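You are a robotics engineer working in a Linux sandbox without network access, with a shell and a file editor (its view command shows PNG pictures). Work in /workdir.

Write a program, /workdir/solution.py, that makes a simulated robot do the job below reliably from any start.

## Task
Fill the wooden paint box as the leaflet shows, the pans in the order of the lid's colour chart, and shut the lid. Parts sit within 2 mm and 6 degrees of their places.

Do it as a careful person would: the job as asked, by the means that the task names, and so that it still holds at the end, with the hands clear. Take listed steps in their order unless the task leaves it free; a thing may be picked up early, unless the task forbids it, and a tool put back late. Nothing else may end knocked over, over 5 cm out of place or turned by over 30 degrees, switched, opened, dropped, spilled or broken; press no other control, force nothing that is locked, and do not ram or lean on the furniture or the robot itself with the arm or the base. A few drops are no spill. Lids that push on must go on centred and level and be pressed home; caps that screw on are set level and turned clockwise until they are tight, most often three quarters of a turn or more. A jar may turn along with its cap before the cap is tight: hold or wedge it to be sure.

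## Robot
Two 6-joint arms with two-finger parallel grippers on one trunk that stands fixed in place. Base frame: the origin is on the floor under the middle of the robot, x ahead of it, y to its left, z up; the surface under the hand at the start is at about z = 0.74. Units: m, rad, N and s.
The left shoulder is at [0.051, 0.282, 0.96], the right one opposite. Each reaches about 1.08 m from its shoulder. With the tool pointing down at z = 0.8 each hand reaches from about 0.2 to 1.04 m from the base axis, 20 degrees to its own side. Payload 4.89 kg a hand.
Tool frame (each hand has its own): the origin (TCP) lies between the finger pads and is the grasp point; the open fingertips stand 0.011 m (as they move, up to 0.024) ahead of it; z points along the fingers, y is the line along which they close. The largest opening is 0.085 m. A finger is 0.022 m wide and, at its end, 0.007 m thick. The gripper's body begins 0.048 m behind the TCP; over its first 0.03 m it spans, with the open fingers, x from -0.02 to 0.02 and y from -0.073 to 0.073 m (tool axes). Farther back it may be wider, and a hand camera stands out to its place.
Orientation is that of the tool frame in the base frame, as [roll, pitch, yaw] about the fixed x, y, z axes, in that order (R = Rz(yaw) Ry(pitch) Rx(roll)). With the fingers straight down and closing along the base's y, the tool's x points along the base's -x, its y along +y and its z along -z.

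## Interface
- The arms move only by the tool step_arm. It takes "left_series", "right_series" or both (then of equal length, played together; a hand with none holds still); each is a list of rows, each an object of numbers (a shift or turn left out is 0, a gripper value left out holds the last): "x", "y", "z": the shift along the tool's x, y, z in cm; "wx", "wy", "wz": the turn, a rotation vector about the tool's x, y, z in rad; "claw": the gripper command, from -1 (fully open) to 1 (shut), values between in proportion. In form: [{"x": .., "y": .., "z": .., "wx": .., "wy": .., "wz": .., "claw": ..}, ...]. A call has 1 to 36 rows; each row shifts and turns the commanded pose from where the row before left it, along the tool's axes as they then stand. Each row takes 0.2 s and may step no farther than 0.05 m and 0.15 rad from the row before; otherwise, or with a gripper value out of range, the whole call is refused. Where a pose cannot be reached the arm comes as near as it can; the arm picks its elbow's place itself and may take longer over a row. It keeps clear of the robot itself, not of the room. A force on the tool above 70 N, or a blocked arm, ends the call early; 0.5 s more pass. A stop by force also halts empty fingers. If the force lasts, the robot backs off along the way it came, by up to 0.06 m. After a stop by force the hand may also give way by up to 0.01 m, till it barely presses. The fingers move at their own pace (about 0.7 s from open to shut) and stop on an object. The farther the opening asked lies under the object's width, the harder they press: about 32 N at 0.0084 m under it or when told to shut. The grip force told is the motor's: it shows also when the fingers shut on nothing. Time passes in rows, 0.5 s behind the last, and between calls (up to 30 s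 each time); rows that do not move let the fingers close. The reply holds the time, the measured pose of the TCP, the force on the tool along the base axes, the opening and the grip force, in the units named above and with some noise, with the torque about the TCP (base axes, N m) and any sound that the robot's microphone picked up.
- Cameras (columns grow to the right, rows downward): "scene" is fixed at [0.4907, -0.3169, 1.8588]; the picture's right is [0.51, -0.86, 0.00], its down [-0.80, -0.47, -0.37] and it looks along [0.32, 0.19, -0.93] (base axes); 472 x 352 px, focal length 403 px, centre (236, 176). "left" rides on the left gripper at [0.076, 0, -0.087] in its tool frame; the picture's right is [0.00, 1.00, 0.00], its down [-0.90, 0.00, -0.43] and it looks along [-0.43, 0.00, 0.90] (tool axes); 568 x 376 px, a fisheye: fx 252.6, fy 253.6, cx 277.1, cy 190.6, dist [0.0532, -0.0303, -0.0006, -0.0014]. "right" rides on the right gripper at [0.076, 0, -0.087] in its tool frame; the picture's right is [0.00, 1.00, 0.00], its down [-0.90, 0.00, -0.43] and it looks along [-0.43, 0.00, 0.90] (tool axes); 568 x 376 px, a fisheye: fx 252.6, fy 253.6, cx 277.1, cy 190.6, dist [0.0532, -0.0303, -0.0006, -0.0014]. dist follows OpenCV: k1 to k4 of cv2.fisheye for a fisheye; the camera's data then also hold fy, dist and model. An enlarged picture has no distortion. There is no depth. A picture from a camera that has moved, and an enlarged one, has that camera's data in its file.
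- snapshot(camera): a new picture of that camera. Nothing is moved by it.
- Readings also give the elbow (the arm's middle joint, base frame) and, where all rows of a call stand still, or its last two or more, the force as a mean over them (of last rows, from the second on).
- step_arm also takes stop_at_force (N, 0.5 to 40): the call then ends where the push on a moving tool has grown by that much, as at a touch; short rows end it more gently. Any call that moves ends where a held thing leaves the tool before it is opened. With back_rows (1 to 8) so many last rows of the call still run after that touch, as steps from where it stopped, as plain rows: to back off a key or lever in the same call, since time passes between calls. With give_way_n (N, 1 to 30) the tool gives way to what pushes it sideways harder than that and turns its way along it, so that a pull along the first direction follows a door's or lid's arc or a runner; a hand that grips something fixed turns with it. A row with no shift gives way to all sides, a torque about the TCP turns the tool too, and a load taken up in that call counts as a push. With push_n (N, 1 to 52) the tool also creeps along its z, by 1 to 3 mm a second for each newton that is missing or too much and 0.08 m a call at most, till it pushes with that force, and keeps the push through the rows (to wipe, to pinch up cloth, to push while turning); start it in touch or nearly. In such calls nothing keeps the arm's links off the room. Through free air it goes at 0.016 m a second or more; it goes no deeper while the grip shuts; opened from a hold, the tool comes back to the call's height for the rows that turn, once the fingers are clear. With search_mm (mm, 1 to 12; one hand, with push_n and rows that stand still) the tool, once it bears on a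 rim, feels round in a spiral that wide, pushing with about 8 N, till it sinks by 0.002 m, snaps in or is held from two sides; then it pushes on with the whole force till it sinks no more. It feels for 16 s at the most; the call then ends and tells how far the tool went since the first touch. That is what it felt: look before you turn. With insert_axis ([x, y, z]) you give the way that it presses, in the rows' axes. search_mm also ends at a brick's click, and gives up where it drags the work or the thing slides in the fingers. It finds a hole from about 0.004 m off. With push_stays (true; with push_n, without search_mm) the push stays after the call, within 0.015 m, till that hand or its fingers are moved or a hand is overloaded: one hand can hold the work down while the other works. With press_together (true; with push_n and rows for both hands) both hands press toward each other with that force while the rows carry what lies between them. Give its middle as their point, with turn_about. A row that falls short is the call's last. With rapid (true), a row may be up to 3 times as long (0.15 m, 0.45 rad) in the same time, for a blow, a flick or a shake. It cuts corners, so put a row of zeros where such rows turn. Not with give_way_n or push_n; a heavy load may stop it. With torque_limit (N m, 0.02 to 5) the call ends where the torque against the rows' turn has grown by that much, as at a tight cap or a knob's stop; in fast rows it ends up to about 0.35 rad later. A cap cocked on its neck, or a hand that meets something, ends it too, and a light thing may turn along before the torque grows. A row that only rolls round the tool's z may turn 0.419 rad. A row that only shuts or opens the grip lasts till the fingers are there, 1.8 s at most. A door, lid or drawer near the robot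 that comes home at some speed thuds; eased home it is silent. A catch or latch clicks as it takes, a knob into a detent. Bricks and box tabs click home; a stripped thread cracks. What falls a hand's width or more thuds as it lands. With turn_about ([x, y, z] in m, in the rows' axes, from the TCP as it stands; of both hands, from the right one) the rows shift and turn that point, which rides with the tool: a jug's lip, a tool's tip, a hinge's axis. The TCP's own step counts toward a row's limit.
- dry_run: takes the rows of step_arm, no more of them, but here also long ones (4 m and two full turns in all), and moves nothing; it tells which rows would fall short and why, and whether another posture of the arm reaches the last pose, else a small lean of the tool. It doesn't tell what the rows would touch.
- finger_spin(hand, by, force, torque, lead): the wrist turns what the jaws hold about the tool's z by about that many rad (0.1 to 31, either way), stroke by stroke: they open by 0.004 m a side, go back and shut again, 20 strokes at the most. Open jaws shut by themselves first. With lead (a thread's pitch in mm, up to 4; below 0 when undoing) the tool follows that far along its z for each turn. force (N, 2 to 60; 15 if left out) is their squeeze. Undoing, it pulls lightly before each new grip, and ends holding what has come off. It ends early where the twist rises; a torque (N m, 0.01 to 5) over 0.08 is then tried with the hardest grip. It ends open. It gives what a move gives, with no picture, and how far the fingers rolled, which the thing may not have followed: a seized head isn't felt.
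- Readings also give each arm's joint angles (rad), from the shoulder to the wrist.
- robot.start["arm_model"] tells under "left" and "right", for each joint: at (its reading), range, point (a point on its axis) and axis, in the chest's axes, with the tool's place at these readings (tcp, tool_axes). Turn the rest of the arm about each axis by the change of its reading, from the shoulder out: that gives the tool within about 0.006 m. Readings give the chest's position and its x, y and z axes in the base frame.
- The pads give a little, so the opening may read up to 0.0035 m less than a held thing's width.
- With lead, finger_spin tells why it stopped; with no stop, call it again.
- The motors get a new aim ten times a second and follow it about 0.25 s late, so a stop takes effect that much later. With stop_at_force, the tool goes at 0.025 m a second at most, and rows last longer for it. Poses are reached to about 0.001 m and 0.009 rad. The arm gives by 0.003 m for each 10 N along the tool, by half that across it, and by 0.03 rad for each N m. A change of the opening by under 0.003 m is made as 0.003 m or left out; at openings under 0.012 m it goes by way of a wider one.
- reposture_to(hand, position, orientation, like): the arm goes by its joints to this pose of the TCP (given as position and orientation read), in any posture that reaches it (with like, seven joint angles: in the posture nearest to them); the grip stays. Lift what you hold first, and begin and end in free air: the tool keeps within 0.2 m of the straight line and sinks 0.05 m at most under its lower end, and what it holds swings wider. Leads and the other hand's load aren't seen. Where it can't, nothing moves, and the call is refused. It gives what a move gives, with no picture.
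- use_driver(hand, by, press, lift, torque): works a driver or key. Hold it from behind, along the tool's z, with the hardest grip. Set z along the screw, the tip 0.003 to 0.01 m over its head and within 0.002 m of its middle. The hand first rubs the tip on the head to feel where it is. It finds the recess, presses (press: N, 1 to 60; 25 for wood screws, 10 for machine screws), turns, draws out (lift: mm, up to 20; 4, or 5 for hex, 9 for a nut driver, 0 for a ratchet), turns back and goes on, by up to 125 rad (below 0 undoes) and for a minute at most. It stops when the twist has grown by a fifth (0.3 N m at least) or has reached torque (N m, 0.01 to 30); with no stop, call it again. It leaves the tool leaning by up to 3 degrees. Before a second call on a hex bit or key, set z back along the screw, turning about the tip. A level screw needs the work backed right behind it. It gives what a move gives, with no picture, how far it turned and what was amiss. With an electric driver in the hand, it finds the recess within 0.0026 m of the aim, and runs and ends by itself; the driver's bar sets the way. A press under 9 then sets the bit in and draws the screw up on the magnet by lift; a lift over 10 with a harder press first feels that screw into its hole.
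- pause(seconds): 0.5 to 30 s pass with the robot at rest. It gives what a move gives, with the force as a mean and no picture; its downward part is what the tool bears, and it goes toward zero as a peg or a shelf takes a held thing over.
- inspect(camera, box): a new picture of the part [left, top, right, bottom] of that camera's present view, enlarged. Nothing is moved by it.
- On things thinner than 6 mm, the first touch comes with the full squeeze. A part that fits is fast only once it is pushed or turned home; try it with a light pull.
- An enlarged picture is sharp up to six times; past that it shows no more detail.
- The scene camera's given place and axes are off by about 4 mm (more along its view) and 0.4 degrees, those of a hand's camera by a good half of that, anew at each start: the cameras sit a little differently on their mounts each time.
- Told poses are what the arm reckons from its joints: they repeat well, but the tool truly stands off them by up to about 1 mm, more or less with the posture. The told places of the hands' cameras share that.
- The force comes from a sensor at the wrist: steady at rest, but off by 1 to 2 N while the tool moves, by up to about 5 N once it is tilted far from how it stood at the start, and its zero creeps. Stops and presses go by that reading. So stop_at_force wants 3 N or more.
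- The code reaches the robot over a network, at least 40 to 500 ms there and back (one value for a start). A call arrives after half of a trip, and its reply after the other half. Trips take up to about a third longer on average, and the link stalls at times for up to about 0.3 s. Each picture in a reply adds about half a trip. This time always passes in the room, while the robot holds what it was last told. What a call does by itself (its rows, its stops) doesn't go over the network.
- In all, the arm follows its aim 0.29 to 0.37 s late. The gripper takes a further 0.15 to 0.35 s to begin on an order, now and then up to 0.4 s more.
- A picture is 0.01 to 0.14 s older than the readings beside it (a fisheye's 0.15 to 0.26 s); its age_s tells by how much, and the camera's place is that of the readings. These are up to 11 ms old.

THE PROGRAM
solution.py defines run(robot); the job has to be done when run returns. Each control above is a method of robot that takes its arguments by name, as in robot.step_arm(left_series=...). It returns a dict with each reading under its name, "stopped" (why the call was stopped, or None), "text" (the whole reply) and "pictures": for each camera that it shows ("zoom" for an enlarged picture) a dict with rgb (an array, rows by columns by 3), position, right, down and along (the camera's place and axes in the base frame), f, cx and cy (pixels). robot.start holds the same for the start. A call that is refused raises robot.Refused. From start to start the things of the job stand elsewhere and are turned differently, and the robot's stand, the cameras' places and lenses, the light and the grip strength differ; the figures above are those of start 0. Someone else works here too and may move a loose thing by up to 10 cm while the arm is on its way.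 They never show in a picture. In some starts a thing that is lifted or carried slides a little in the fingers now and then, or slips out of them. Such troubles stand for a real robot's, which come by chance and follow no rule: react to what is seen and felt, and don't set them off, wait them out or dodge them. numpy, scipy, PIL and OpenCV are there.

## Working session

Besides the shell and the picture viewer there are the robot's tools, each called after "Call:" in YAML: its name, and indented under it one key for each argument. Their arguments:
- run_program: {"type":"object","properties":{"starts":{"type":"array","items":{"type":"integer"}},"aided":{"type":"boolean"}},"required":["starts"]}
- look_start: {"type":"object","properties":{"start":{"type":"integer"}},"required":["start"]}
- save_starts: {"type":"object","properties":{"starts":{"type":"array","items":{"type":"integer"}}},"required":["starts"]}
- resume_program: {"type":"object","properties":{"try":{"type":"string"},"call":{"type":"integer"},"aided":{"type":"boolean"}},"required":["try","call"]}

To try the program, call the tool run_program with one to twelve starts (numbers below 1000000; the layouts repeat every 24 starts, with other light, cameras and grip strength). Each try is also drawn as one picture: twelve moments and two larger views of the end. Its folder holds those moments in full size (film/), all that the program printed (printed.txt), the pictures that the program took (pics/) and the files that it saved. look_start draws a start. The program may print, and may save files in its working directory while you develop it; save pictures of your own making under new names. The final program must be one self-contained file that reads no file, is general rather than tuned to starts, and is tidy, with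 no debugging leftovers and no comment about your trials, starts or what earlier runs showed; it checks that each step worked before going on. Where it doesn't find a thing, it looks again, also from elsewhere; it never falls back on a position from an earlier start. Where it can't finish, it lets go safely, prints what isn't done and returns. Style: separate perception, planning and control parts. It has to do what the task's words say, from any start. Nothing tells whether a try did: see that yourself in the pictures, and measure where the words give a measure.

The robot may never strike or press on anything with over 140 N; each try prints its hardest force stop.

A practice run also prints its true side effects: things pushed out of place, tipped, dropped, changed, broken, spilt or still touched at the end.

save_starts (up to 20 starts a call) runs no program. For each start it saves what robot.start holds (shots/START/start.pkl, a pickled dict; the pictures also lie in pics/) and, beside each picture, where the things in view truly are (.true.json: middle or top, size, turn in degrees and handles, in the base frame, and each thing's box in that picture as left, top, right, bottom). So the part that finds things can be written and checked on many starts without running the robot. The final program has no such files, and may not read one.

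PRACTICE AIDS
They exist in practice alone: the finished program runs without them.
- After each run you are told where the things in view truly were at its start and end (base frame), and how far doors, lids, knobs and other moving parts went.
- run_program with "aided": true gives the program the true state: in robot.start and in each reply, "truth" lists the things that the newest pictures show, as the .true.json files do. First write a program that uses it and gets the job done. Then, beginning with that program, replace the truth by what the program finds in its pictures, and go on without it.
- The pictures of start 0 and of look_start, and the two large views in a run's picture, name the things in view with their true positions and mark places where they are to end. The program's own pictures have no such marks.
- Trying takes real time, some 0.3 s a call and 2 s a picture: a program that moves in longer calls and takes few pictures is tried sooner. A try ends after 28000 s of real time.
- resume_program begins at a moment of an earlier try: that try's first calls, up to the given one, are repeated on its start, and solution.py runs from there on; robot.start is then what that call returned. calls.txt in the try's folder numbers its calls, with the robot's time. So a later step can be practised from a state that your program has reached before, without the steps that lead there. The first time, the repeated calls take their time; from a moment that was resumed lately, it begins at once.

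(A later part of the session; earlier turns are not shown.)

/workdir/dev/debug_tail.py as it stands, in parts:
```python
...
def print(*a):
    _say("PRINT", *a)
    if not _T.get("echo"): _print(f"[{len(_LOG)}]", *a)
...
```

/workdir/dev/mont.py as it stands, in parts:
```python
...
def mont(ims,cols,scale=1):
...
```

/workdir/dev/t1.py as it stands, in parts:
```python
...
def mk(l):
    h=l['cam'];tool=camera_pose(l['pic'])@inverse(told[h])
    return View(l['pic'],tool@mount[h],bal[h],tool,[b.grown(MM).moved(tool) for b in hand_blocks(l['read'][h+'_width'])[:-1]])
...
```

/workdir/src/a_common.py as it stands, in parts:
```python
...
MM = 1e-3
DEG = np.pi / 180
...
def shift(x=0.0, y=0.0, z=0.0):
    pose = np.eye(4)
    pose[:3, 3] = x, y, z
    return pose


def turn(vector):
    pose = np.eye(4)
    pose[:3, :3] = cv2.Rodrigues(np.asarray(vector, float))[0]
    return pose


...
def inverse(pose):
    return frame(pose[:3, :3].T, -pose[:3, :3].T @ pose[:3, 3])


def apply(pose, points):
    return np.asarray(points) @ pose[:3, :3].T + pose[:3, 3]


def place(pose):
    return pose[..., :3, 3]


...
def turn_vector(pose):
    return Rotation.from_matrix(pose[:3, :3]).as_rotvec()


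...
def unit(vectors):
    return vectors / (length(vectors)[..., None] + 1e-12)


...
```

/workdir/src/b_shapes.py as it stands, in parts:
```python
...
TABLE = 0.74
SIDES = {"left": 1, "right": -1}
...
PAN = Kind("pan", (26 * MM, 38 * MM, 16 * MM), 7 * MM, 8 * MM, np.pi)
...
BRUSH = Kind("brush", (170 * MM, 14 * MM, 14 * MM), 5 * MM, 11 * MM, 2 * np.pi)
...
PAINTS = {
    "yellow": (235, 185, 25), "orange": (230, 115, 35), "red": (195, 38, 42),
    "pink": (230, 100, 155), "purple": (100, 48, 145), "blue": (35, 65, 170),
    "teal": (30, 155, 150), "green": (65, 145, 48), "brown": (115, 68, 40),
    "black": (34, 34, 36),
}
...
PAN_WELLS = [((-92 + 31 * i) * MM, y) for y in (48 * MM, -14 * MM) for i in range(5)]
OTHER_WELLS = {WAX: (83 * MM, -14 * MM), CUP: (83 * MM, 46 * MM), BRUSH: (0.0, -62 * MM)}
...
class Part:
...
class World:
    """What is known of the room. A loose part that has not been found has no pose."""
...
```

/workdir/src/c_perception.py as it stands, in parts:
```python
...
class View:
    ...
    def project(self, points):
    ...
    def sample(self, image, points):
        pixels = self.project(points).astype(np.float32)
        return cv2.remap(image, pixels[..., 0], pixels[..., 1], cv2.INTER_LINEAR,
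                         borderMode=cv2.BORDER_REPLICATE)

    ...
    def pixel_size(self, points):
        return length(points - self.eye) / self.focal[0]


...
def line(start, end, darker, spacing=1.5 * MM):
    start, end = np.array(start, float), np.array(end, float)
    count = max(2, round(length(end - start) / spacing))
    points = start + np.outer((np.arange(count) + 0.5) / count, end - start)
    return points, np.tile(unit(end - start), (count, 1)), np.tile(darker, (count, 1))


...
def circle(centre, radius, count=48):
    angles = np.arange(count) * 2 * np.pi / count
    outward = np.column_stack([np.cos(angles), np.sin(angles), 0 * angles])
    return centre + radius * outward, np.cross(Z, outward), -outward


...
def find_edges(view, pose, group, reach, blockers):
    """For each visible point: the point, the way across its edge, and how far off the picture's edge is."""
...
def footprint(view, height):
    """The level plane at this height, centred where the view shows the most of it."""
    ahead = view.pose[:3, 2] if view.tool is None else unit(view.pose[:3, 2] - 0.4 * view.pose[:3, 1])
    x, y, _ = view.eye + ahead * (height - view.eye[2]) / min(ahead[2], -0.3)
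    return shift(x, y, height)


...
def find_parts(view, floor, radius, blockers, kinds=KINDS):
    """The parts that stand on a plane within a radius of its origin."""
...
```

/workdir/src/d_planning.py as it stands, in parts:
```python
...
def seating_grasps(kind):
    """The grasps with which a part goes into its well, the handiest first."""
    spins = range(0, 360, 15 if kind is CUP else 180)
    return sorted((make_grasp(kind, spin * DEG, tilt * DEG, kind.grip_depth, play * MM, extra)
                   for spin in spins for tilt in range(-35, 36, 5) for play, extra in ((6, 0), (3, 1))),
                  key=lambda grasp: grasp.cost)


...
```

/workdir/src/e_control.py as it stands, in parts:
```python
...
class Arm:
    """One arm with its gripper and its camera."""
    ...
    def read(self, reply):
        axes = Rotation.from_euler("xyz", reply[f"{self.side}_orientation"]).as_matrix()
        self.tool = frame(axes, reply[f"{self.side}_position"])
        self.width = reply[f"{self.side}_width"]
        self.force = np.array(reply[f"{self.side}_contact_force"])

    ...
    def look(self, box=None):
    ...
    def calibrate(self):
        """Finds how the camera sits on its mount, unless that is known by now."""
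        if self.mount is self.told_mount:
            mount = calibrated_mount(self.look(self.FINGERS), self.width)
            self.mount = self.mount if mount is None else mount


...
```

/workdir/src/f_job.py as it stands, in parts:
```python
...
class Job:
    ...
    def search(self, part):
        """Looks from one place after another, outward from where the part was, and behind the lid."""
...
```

Call:
run_program:
  starts: [5,2,6,9]

```text
start 5: the program ran to its end; ended at 633 s after 249 calls; force stops 0; side effects: none; picture: runs/010_start5/film.png
truly, at the start (base frame, m): wooden paint box middle [0.772, 0.032, 0.751], turned -92.0 degrees; large green pan middle [0.804, 0.349, 0.748], turned 61.0 degrees; large red pan middle [0.756, 0.19, 0.748], turned -24.0 degrees; large blue pan middle [0.794, 0.281, 0.748], turned 36.0 degrees; large yellow pan middle [0.842, 0.201, 0.748], turned 47.0 degrees; large black pan middle [0.551, 0.34, 0.748], turned 31.0 degrees; large pink pan middle [0.702, 0.246, 0.748], turned -103.0 degrees; large brown pan middle [0.614, 0.043, 0.748], turned 53.0 degrees; large teal pan middle [0.656, -0.345, 0.748], turned 177.0 degrees; large orange pan middle [0.692, -0.156, 0.748], turned 109.0 degrees; large purple pan middle [0.778, -0.131, 0.748], turned -2.0 degrees; steel water cup middle [0.751, -0.218, 0.751], turned -80.0 degrees; white wax block middle [0.71, 0.397, 0.747], turned 148.0 degrees; travel brush middle [0.924, -0.138, 0.747], turned 151.0 degrees; paint box lid middle [0.917, 0.026, 0.824], turned to 125.0 degrees (shut 0.0, open 125.0)
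truly, at the end (base frame, m): wooden paint box middle [0.772, 0.032, 0.751], turned -92.0 degrees; large green pan middle [0.759, 0.062, 0.763], turned -92.0 degrees; large red pan middle [0.821, 0.06, 0.763], turned -92.0 degrees; large blue pan middle [0.761, 0.124, 0.763], turned -92.0 degrees; large yellow pan middle [0.824, 0.122, 0.763], turned -92.0 degrees; large black pan middle [0.758, 0.0, 0.763], turned -92.0 degrees; large pink pan middle [0.82, 0.029, 0.763], turned 88.0 degrees; large brown pan middle [0.759, 0.031, 0.763], turned 88.0 degrees; large teal pan middle [0.76, 0.093, 0.763], turned -92.0 degrees; large orange pan middle [0.822, 0.091, 0.763], turned 88.0 degrees; large purple pan middle [0.819, -0.002, 0.763], turned 88.0 degrees; steel water cup middle [0.816, -0.053, 0.761], turned -67.0 degrees; white wax block middle [0.756, -0.051, 0.764], turned 88.0 degrees; travel brush middle [0.924, -0.138, 0.747], turned 151.0 degrees
truly, parts that move: paint box lid turns from 0 (shut) to 125 (open) degrees: 125 at the start, 84 to 125 on the way, 125 at the end
[32] Trying again: the yellow pan isn't where it was.
[207] Trying again: the brush isn't where it was.
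[215] Trying again: the brush isn't where it was.
[227] Trying again: no hand gets at the brush.
[243] Trying again: the brush isn't where it was.
[249] Giving up: a step failed time and again.
[250] Not done: the brush isn't in its place; the lid isn't shut.
cpu 148s sim 633s calls 250

start 2: the program ran to its end; ended at 606 s after 262 calls; force stops 0; side effects: none; picture: runs/010_start2/film.png
truly, at the start (base frame, m): wooden paint box middle [0.88, -0.119, 0.751], turned -16.0 degrees; large green pan middle [0.822, 0.097, 0.748], turned -105.0 degrees; large red pan middle [0.693, -0.249, 0.748], turned 57.0 degrees; large blue pan middle [0.638, 0.201, 0.748], turned -119.0 degrees; large yellow pan middle [0.715, 0.221, 0.748], turned 152.0 degrees; large black pan middle [0.661, -0.034, 0.748], turned -149.0 degrees; large pink pan middle [0.657, 0.119, 0.748], turned 138.0 degrees; large brown pan middle [0.611, -0.274, 0.748], turned -47.0 degrees; large teal pan middle [0.635, -0.198, 0.748], turned -167.0 degrees; large orange pan middle [0.689, -0.318, 0.748], turned -79.0 degrees; large purple pan middle [0.577, -0.363, 0.748], turned -12.0 degrees; steel water cup middle [0.77, -0.414, 0.751], turned -163.0 degrees; white wax block middle [0.917, 0.12, 0.747], turned 39.0 degrees; travel brush middle [0.861, -0.403, 0.747], turned 151.0 degrees; paint box lid middle [0.92, 0.02, 0.824], turned to 125.0 degrees (shut 0.0, open 125.0)
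truly, at the end (base frame, m): wooden paint box middle [0.881, -0.118, 0.751], turned -16.0 degrees; large green pan middle [0.848, -0.123, 0.763], turned -16.0 degrees; large red pan middle [0.865, -0.064, 0.763], turned -16.0 degrees; large blue pan middle [0.788, -0.106, 0.763], turned 163.0 degrees; large yellow pan middle [0.806, -0.046, 0.763], turned 164.0 degrees; large black pan middle [0.908, -0.141, 0.763], turned 164.0 degrees; large pink pan middle [0.895, -0.072, 0.763], turned 164.0 degrees; large brown pan middle [0.877, -0.132, 0.763], turned -16.0 degrees; large teal pan middle [0.818, -0.114, 0.763], turned 164.0 degrees; large orange pan middle [0.835, -0.055, 0.763], turned -16.0 degrees; large purple pan middle [0.925, -0.081, 0.763], turned -16.0 degrees; steel water cup middle [0.973, -0.097, 0.761], turned -105.0 degrees; white wax block middle [0.956, -0.154, 0.764], turned -16.0 degrees; travel brush middle [0.865, -0.178, 0.765], turned -130.0 degrees
truly, parts that move: paint box lid turns from 0 (shut) to 125 (open) degrees: 125 at the start, -0 to 125 on the way, -0 at the end
[90] Trying again: the right arm was stopped: stopped in row 4 (right hand): the held thing left the tool; the commanded pose is now the measured one.
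[232] Trying again: the brush doesn't sit well.
[244] Trying again: no hand gets at the brush.
[263] The box is filled and shut.
cpu 108s sim 606s calls 263

start 6: the program ran to its end; ended at 696 s after 270 calls; force stops 0; side effects: none; picture: runs/010_start6/film.png
truly, at the start (base frame, m): wooden paint box middle [0.735, -0.062, 0.751], turned 152.0 degrees; large green pan middle [0.933, 0.088, 0.748], turned 66.0 degrees; large red pan middle [0.722, 0.108, 0.748], turned -94.0 degrees; large blue pan middle [0.842, 0.121, 0.748], turned -29.0 degrees; large yellow pan middle [0.886, 0.184, 0.748], turned -153.0 degrees; large black pan middle [0.768, 0.225, 0.748], turned 84.0 degrees; large pink pan middle [0.633, 0.141, 0.748], turned 179.0 degrees; large brown pan middle [0.578, -0.324, 0.748], turned -130.0 degrees; large teal pan middle [0.732, -0.368, 0.748], turned -120.0 degrees; large orange pan middle [0.534, -0.197, 0.748], turned 73.0 degrees; large purple pan middle [0.891, -0.262, 0.748], turned -117.0 degrees; steel water cup middle [0.76, -0.292, 0.751], turned 89.0 degrees; white wax block middle [0.539, 0.237, 0.747], turned -178.0 degrees; travel brush middle [0.822, -0.301, 0.747], turned 158.0 degrees; paint box lid middle [0.668, -0.19, 0.824], turned to 125.0 degrees (shut 0.0, open 125.0)
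truly, at the end (base frame, m): wooden paint box middle [0.735, -0.062, 0.751], turned 152.0 degrees; large green pan middle [0.768, -0.064, 0.763], turned -28.0 degrees; large red pan middle [0.739, -0.118, 0.763], turned -27.0 degrees; large blue pan middle [0.823, -0.092, 0.763], turned -27.0 degrees; large yellow pan middle [0.794, -0.147, 0.763], turned 153.0 degrees; large black pan middle [0.713, -0.035, 0.763], turned -28.0 degrees; large pink pan middle [0.712, -0.104, 0.763], turned 153.0 degrees; large brown pan middle [0.74, -0.049, 0.763], turned 152.0 degrees; large teal pan middle [0.795, -0.078, 0.763], turned 153.0 degrees; large orange pan middle [0.767, -0.133, 0.763], turned -28.0 degrees; large purple pan middle [0.684, -0.09, 0.763], turned 152.0 degrees; steel water cup middle [0.64, -0.064, 0.761], turned -119.0 degrees; white wax block middle [0.668, -0.012, 0.764], turned 152.0 degrees; travel brush middle [0.766, -0.009, 0.765], turned -29.0 degrees; paint box lid middle [0.668, -0.19, 0.824], turned to 125.0 degrees (shut 0.0, open 125.0)
truly, parts that move: paint box lid turns from 0 (shut) to 125 (open) degrees: 125 at the start, 84 to 125 on the way, 125 at the end
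[208] Trying again: the brush doesn't sit well.
[219] Trying again: no hand gets at the brush.
[225] Trying again: no hand gets at the brush.
[271] untimeError: debug abort

cpu 160s sim 696s calls 271

start 9: the program ran to its end; ended at 901 s after 307 calls; force stops 0; side effects: none; picture: runs/010_start9/film.png
truly, at the start (base frame, m): wooden paint box middle [0.78, -0.019, 0.751], turned -102.0 degrees; large green pan middle [0.786, 0.183, 0.748], turned 175.0 degrees; large red pan middle [0.667, 0.15, 0.748], turned 14.0 degrees; large blue pan middle [0.837, 0.315, 0.748], turned -148.0 degrees; large yellow pan middle [0.603, -0.002, 0.748], turned 128.0 degrees; large black pan middle [0.563, 0.217, 0.748], turned -36.0 degrees; large pink pan middle [0.968, 0.208, 0.748], turned 70.0 degrees; large brown pan middle [0.712, -0.352, 0.748], turned 143.0 degrees; large teal pan middle [0.622, -0.161, 0.748], turned 170.0 degrees; large orange pan middle [0.761, -0.254, 0.748], turned -133.0 degrees; large purple pan middle [0.881, -0.247, 0.748], turned 92.0 degrees; steel water cup middle [0.808, -0.411, 0.751], turned -26.0 degrees; white wax block middle [0.689, 0.299, 0.747], turned 125.0 degrees; travel brush middle [0.809, -0.273, 0.747], turned 152.0 degrees; paint box lid middle [0.921, -0.05, 0.824], turned to 125.0 degrees (shut 0.0, open 125.0)
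truly, at the end (base frame, m): wooden paint box middle [0.78, -0.019, 0.751], turned -102.0 degrees; large green pan middle [0.773, 0.013, 0.763], turned 78.0 degrees; large red pan middle [0.834, 0.0, 0.763], turned 77.0 degrees; large blue pan middle [0.786, 0.073, 0.763], turned 78.0 degrees; large yellow pan middle [0.847, 0.06, 0.763], turned 78.0 degrees; large black pan middle [0.76, -0.048, 0.763], turned -102.0 degrees; large pink pan middle [0.827, -0.031, 0.763], turned 78.0 degrees; large brown pan middle [0.766, -0.017, 0.763], turned -102.0 degrees; large teal pan middle [0.779, 0.044, 0.763], turned -102.0 degrees; large orange pan middle [0.84, 0.03, 0.763], turned -102.0 degrees; large purple pan middle [0.82, -0.061, 0.763], turned 77.0 degrees; steel water cup middle [0.807, -0.11, 0.761], turned -9.0 degrees; white wax block middle [0.748, -0.098, 0.764], turned 77.0 degrees; travel brush middle [0.72, -0.007, 0.765], turned 151.0 degrees
truly, parts that move: paint box lid turns from 0 (shut) to 125 (open) degrees: 125 at the start, 83.6 to 125 on the way, 125 at the end
[181] Trying again: the brown pan doesn't go into its well.
[253] Trying again: the brush doesn't sit well.
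[264] Trying again: no hand gets at the brush.
[270] Trying again: no hand gets at the brush.
[276] Trying again: no hand gets at the brush.
[308] untimeError: debug abort

cpu 166s sim 900s calls 308
```

```bash
cd /workdir; cat > dev/rp.py <<'E'
"""Offline helpers: load a run's views, replay a run."""
import pickle,glob,os,sys,time
from PIL import Image
for _f in sorted(glob.glob('/workdir/src/*.py')): exec(compile(open(_f).read(),_f,'exec'))
np.set_printoptions(precision=3,suppress=True,linewidth=200)
sys.path.insert(0,'/workdir/dev');from mont import mont
def load(run):
    run=glob.glob(f'/workdir/runs/{run}')[0]
    L=pickle.load(open(run+'/log.pkl','rb'));F=sorted(f for f in glob.glob(run+'/pics/*.png') if '/000_' not in f);k=0
    for n,a,r in L:
        for c,p in r['pictures'].items():
            if n=='start': p['file']=f'{run}/pics/000_{c}.png'
            else: p['file']=F[k] if k<len(F) else None;k+=1
    return L
def filled(r):
    return dict(r,pictures={c:dict(p,rgb=np.array(Image.open(p['file']).convert('RGB'))) for c,p in r['pictures'].items()})
class Fake:
    Refused=ValueError
    def __init__(s,L): s.L=L;s.i=1;s.start=filled(L[0][2])
    def __getattr__(s,name):
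        def call(**k):
            n,a,r=s.L[s.i];s.i+=1
            assert n==name and set(a)==set(k),('diverged',s.i,n,name,list(a),list(k))
            return filled(r)
        return call
class Run:
    def __init__(s,name):
        s.L=load(name);s.f=Fake(s.L);s.arms={h:Arm(s.f,h) for h in SIDES};s.trace=open(glob.glob(f'/workdir/runs/{name}')[0]+'/trace.txt').read().split('\n')
        for i,(n,a,r) in enumerate(s.L):
            if n=='inspect' and a['box']==Arm.FINGERS: s.prep(i+1).calibrate()
    def prep(s,n):
        a=s.L[n-1][1];arm=s.arms[a['camera']]
        arm.read([r for m,_,r in s.L[:n] if m in('step_arm','start')][-1]);s.f.i=n-1;return arm
    def view(s,n): return s.prep(n).look(s.L[n-1][1].get('box'))
    def pics(s,a=0,b=9999): return [i+1 for i,(n,_,_) in enumerate(s.L) if n in('inspect','snapshot') and a<=i+1<=b]
    def world(s,n):
        import re
        box=None;seated=set()
        for l in s.trace:
            m=re.match(r'\[(\d+) ',l)
            if not m or int(m[1])>n: continue
            q=re.search(r'(?:find_box|fit_box).* (\S+),(\S+),(\S+)@(\S+)$',l)
            if q: box=shift(*(float(q[i])*MM for i in(1,2,3)))@turn(float(q[4])*DEG*Z)
            q=re.search(r'sits_well (.*) True',l)
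            if q: seated.add(q[1])
        W=World(.45,1.25,-.8,shift(1.3,-.9,TABLE),box)
        for nm,k,w in [(c+' pan',PAN,w) for c,w in zip(PAINTS,PAN_WELLS)]+[(k.name,k,w) for k,w in OTHER_WELLS.items()]:
            W.parts.append(Part(nm,k,shift(*w,k.size[2]/2-k.well_depth),None,None,nm in seated))
        return W
def six(p): return "(%s | %s)" % (" ".join(f"{v:.1f}" for v in place(p) / MM), " ".join(f"{v:.1f}" for v in turn_vector(p) / DEG))
def draw(v,items=(),scale=1,crop=None,gain=1,blockers=()):
    im=cv2.resize(np.clip(v.rgb*gain,0,255).astype(np.uint8)[...,::-1],None,fx=scale,fy=scale,interpolation=cv2.INTER_CUBIC)
    for outline,pose in items:
        tol=max(.45*MM,.9*v.pixel_size(place(pose)))
        for g in outline(apply(inverse(pose),v.eye)):
            P,A,O=find_edges(v,pose,g,1.5*tol,blockers)
            for p,o in zip(v.project(apply(pose,P)),O):
                cv2.circle(im,tuple(np.round((p+.5)*scale-.5).astype(int).tolist()),1,(0,255,0) if abs(o)<tol else (0,0,255),-1)
    if crop is not None:
        c=(v.project(crop[0])*scale).astype(int);w,h=crop[1:];x=max(0,min(c[0]-w//2,im.shape[1]-w));y=max(0,min(c[1]-h//2,im.shape[0]-h));im=im[y:y+h,x:x+w]
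    return im
def show(ims,cols=3): cv2.imwrite('/workdir/view/m.png',mont(ims,cols))
E
grep -A40 "sits_well water" runs/010_start2/trace.txt | cut -c1-170 | head -52; grep -A12 "sits_well water" runs/010_start5/trace.txt | cut -c1-170
```

```text
[219 443s] sits_well water cup True sup 0.86 (-0.1 0.4 0.0 | 0.0 -0.0 -0.0)
[221 449s] distinct brush 860.2,-402.9,747.0@-91.4 q437
[221 449s] PICK brush right tilt 0 w14 o26 
[227 461s] fit_held sup 0.95 (-1.2 0.0 1.8 | 0.0 2.0 -0.2)
[227 461s] fit_box sup 0.87 0.87 (-0.5 -0.7 0.1 | 0.0 -0.0 -0.3) 880.0,-119.5,762.1@-16.2
[229 465s] RELEASE off (-0.4 -0.4 -3.3 | -0.1 -1.9 0.1) w 14.0 F [ 0.5 -0.8  3.6]
[232 468s] fit_box sup 0.87 0.87 (-0.0 0.3 -0.0 | 0.1 0.1 0.1) 880.1,-119.2,762.0@-16.2
[232 468s] sits_well brush False sup 0.41 (-2.9 1.2 0.0 | 0.0 -0.0 4.1)
[232 468s] PRINT Trying again: the brush doesn't sit well.
[232 468s] SEARCH brush [ 0.863 -0.179  0.764]
[234 471s] distinct 
[236 476s] distinct 
[238 483s] distinct water cup 973.6,-95.3,751.0@-0.0 q147
[238 483s] find_fallen sup 0.41 0.35 max 0.65 816.1,-164.9,764.2@164.0 tilt 0
[238 483s] search 816.1,-164.9,764.2@164.0
[238 483s] LEAD_LID 125 -> 82
[244 524s] lid_angle 84.42934115287815 sup 0.74 0.39 max 0.77
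[244 524s] PRINT Trying again: no hand gets at the brush.
[244 524s] SEARCH brush [ 0.816 -0.165  0.764]
[246 529s] distinct water cup 986.6,-97.2,751.0@0.0 q125
[249 540s] distinct water cup 980.0,-90.0,751.0@0.0 q138
[251 549s] distinct 
[251 549s] find_fallen sup 0.62 0.62 max 0.65 863.3,-178.4,765.2@-15.7 tilt 3
[251 549s] search 863.3,-178.4,765.2@-15.7
[253 569s] fit_box sup 0.75 0.75 (-0.5 0.8 0.1 | 0.1 0.0 0.1) 879.8,-118.3,762.1@-16.1
[253 569s] sits_well yellow pan True sup 0.90 (-0.1 0.3 0.0 | -0.0 -0.0 0.0)
[253 569s] sits_well orange pan True sup 1.00 (-0.5 -0.1 0.0 | -0.0 0.0 0.2)
[253 569s] sits_well red pan True sup 1.00 (0.1 0.3 0.0 | -0.0 0.0 0.2)
[253 569s] sits_well pink pan True sup 1.00 (0.1 -0.1 -0.0 | -0.0 -0.0 0.2)
[253 569s] sits_well purple pan True sup 1.00 (0.6 0.2 -0.0 | -0.0 0.0 0.2)
[253 569s] sits_well blue pan True sup 1.00 (-0.4 -0.3 -0.0 | 0.0 -0.0 -0.5)
[253 569s] sits_well teal pan True sup 1.00 (-0.5 -0.0 0.0 | 0.0 -0.0 0.0)
[253 569s] sits_well green pan True sup 1.00 (-0.4 -0.2 0.0 | 0.0 -0.0 0.0)
[253 569s] sits_well brown pan True sup 1.00 (-0.5 -0.5 0.0 | 0.0 -0.0 0.2)
[253 569s] sits_well black pan True sup 1.00 (0.7 -0.5 -0.0 | 0.0 0.0 0.1)
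[253 569s] sits_well wax block True sup 1.00 (-0.7 0.2 0.0 | -0.0 -0.0 0.1)
[253 569s] sits_well water cup True sup 0.83 (0.5 0.3 0.0 | 0.0 -0.0 0.0)
[253 569s] sits_well brush True sup 0.83 (0.3 -1.0 0.0 | 0.0 0.0 0.1)
[253 569s] LEAD_LID 84 -> 0
[258 593s] heard: click
[259 593s] lid_angle -0.9023151940004845 sup 0.87 0.86 max 0.87
[261 601s] STOP stopped in row 19 (right hand): the force on the tool changed by as much as was asked; the commanded pose now lies on the row's line, as far along as the 
[263 606s] PRINT The box is filled and shut.
[205 419s] sits_well water cup True sup 0.92 (-0.2 0.7 0.0 | 0.0 0.0 0.0)
[207 424s] distinct 
[207 424s] PRINT Trying again: the brush isn't where it was.
[207 424s] SEARCH brush [ 0.92  -0.137  0.747]
[209 426s] distinct brush 924.0,-137.8,747.0@-92.2 q267
[211 436s] distinct water cup 747.6,5.4,751.0@0.0 q190
[213 441s] distinct 
[213 441s] find_fallen sup 0.39 0.24 max 0.73 923.3,-136.7,745.2@-90.1 tilt 2
[213 441s] search 924.0,-137.8,747.0@-92.2
[215 467s] distinct 
[215 467s] PRINT Trying again: the brush isn't where it was.
[215 467s] SEARCH brush [ 0.924 -0.138  0.747]
[217 470s] distinct brush 924.3,-137.4,747.0@-91.8 q267
```

```bash
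cd /workdir; export OMP_NUM_THREADS=1; python3 - <<'E'
exec(open('dev/rp.py').read())
R=Run('010_start2');W=R.world(232);seat=W.box@W.parts[-1].seat
g=seating_grasps(BRUSH)
ims=[draw(R.view(221),[(brush_outline,shift(.8602,-.4029,.747)@turn(-91.4*DEG*Z))],2,gain=1.3)[:,380:730]]
ims+=[draw(R.view(227),[],2,gain=1.3)[:,380:730],draw(R.view(232),[],2,gain=1.3)[:,380:730]]
R5=Run('010_start5')
ims+=[draw(R5.view(207),[],2,gain=1.3)[:,380:730]]
a=mont(ims,4);b=mont([draw(R.view(n),[],2,(place(seat),700,400),gain=1.3) for n in (253,236)],2)
cv2.imwrite('view/m.png',np.vstack([a,b]))
E
```

```text
(no output)
```

View /workdir/view/m.png

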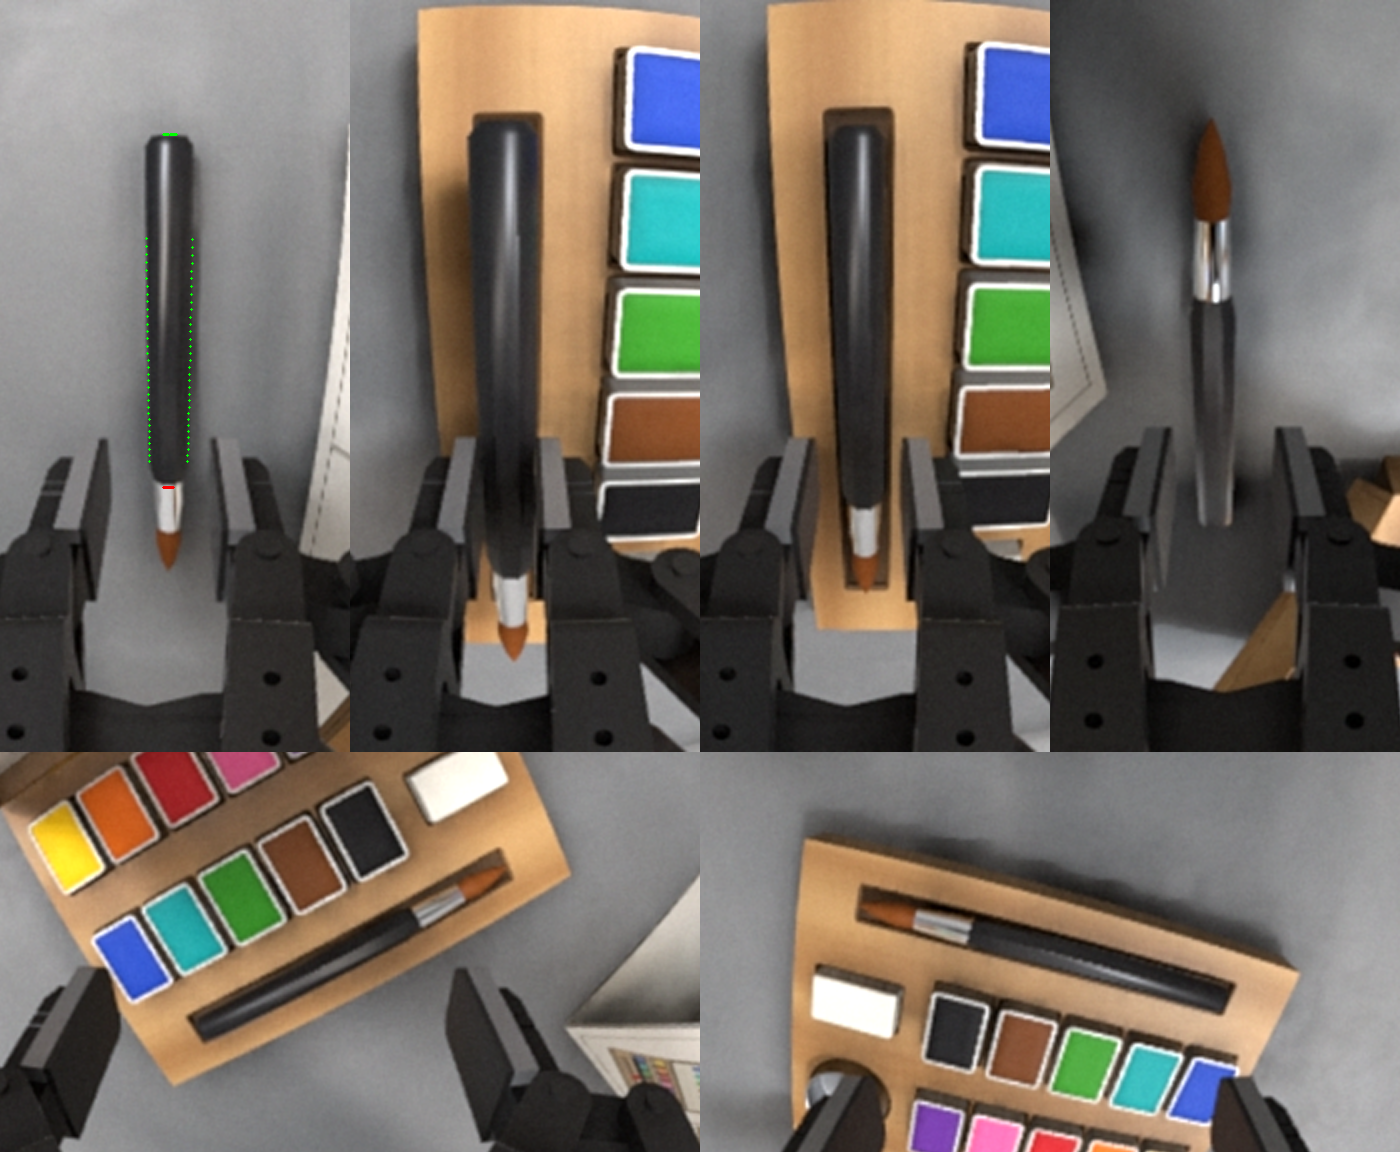

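```bash
cd /workdir; export OMP_NUM_THREADS=1; python3 - <<'E'
exec(open('dev/rp.py').read())
def rect(v,pose,name):
    eye=apply(inverse(pose),v.eye);ac=unit(np.cross(eye,X))
    P=np.arange(-95,95,1/7)[None,:,None]*MM*X+np.arange(-11,11,1/7)[:,None,None]*MM*ac
    im=np.clip(v.sample(v.rgb,apply(pose,P))*1.3,0,255).astype(np.uint8)[...,::-1].copy()
    for x in (-85,35,60,85): cv2.line(im,((x+95)*7,0),((x+95)*7,30),(0,255,0),1)
    for y in (-7,-5,5,7):
        for x in (-60,0,50,66): cv2.line(im,((x+95)*7,(y+11)*7),((x+95)*7+6,(y+11)*7),(0,255,255),1)
    cv2.putText(im,f"{name} eye {(eye*1000).round()}",(100,14),0,.45,(255,255,255),1);return im
ims=[]
exec(open('dev/t1.py').read().split("V=[mk")[0].split('\n',2)[2].replace('print(','(lambda *a:0)('))
v=mk(L[16]);s=find_parts(v,footprint(v,TABLE),.15,[],[BRUSH]);print([(place(x.pose),x.quality) for x in s])
if s: ims.append(rect(v,s[0].pose,'zoom'))
for run,c,yaw,ns in (('010_start5',(.924,-.138),-92,(207,209,211,213,219)),('010_start2',(.8605,-.403),-91.4,(221,))):
    R=Run(run)
    for n in ns: ims.append(rect(R.view(n),shift(*c,.747)@turn(yaw*DEG*Z),str(n)))
show(ims,1)
E
```

```text
[]
```

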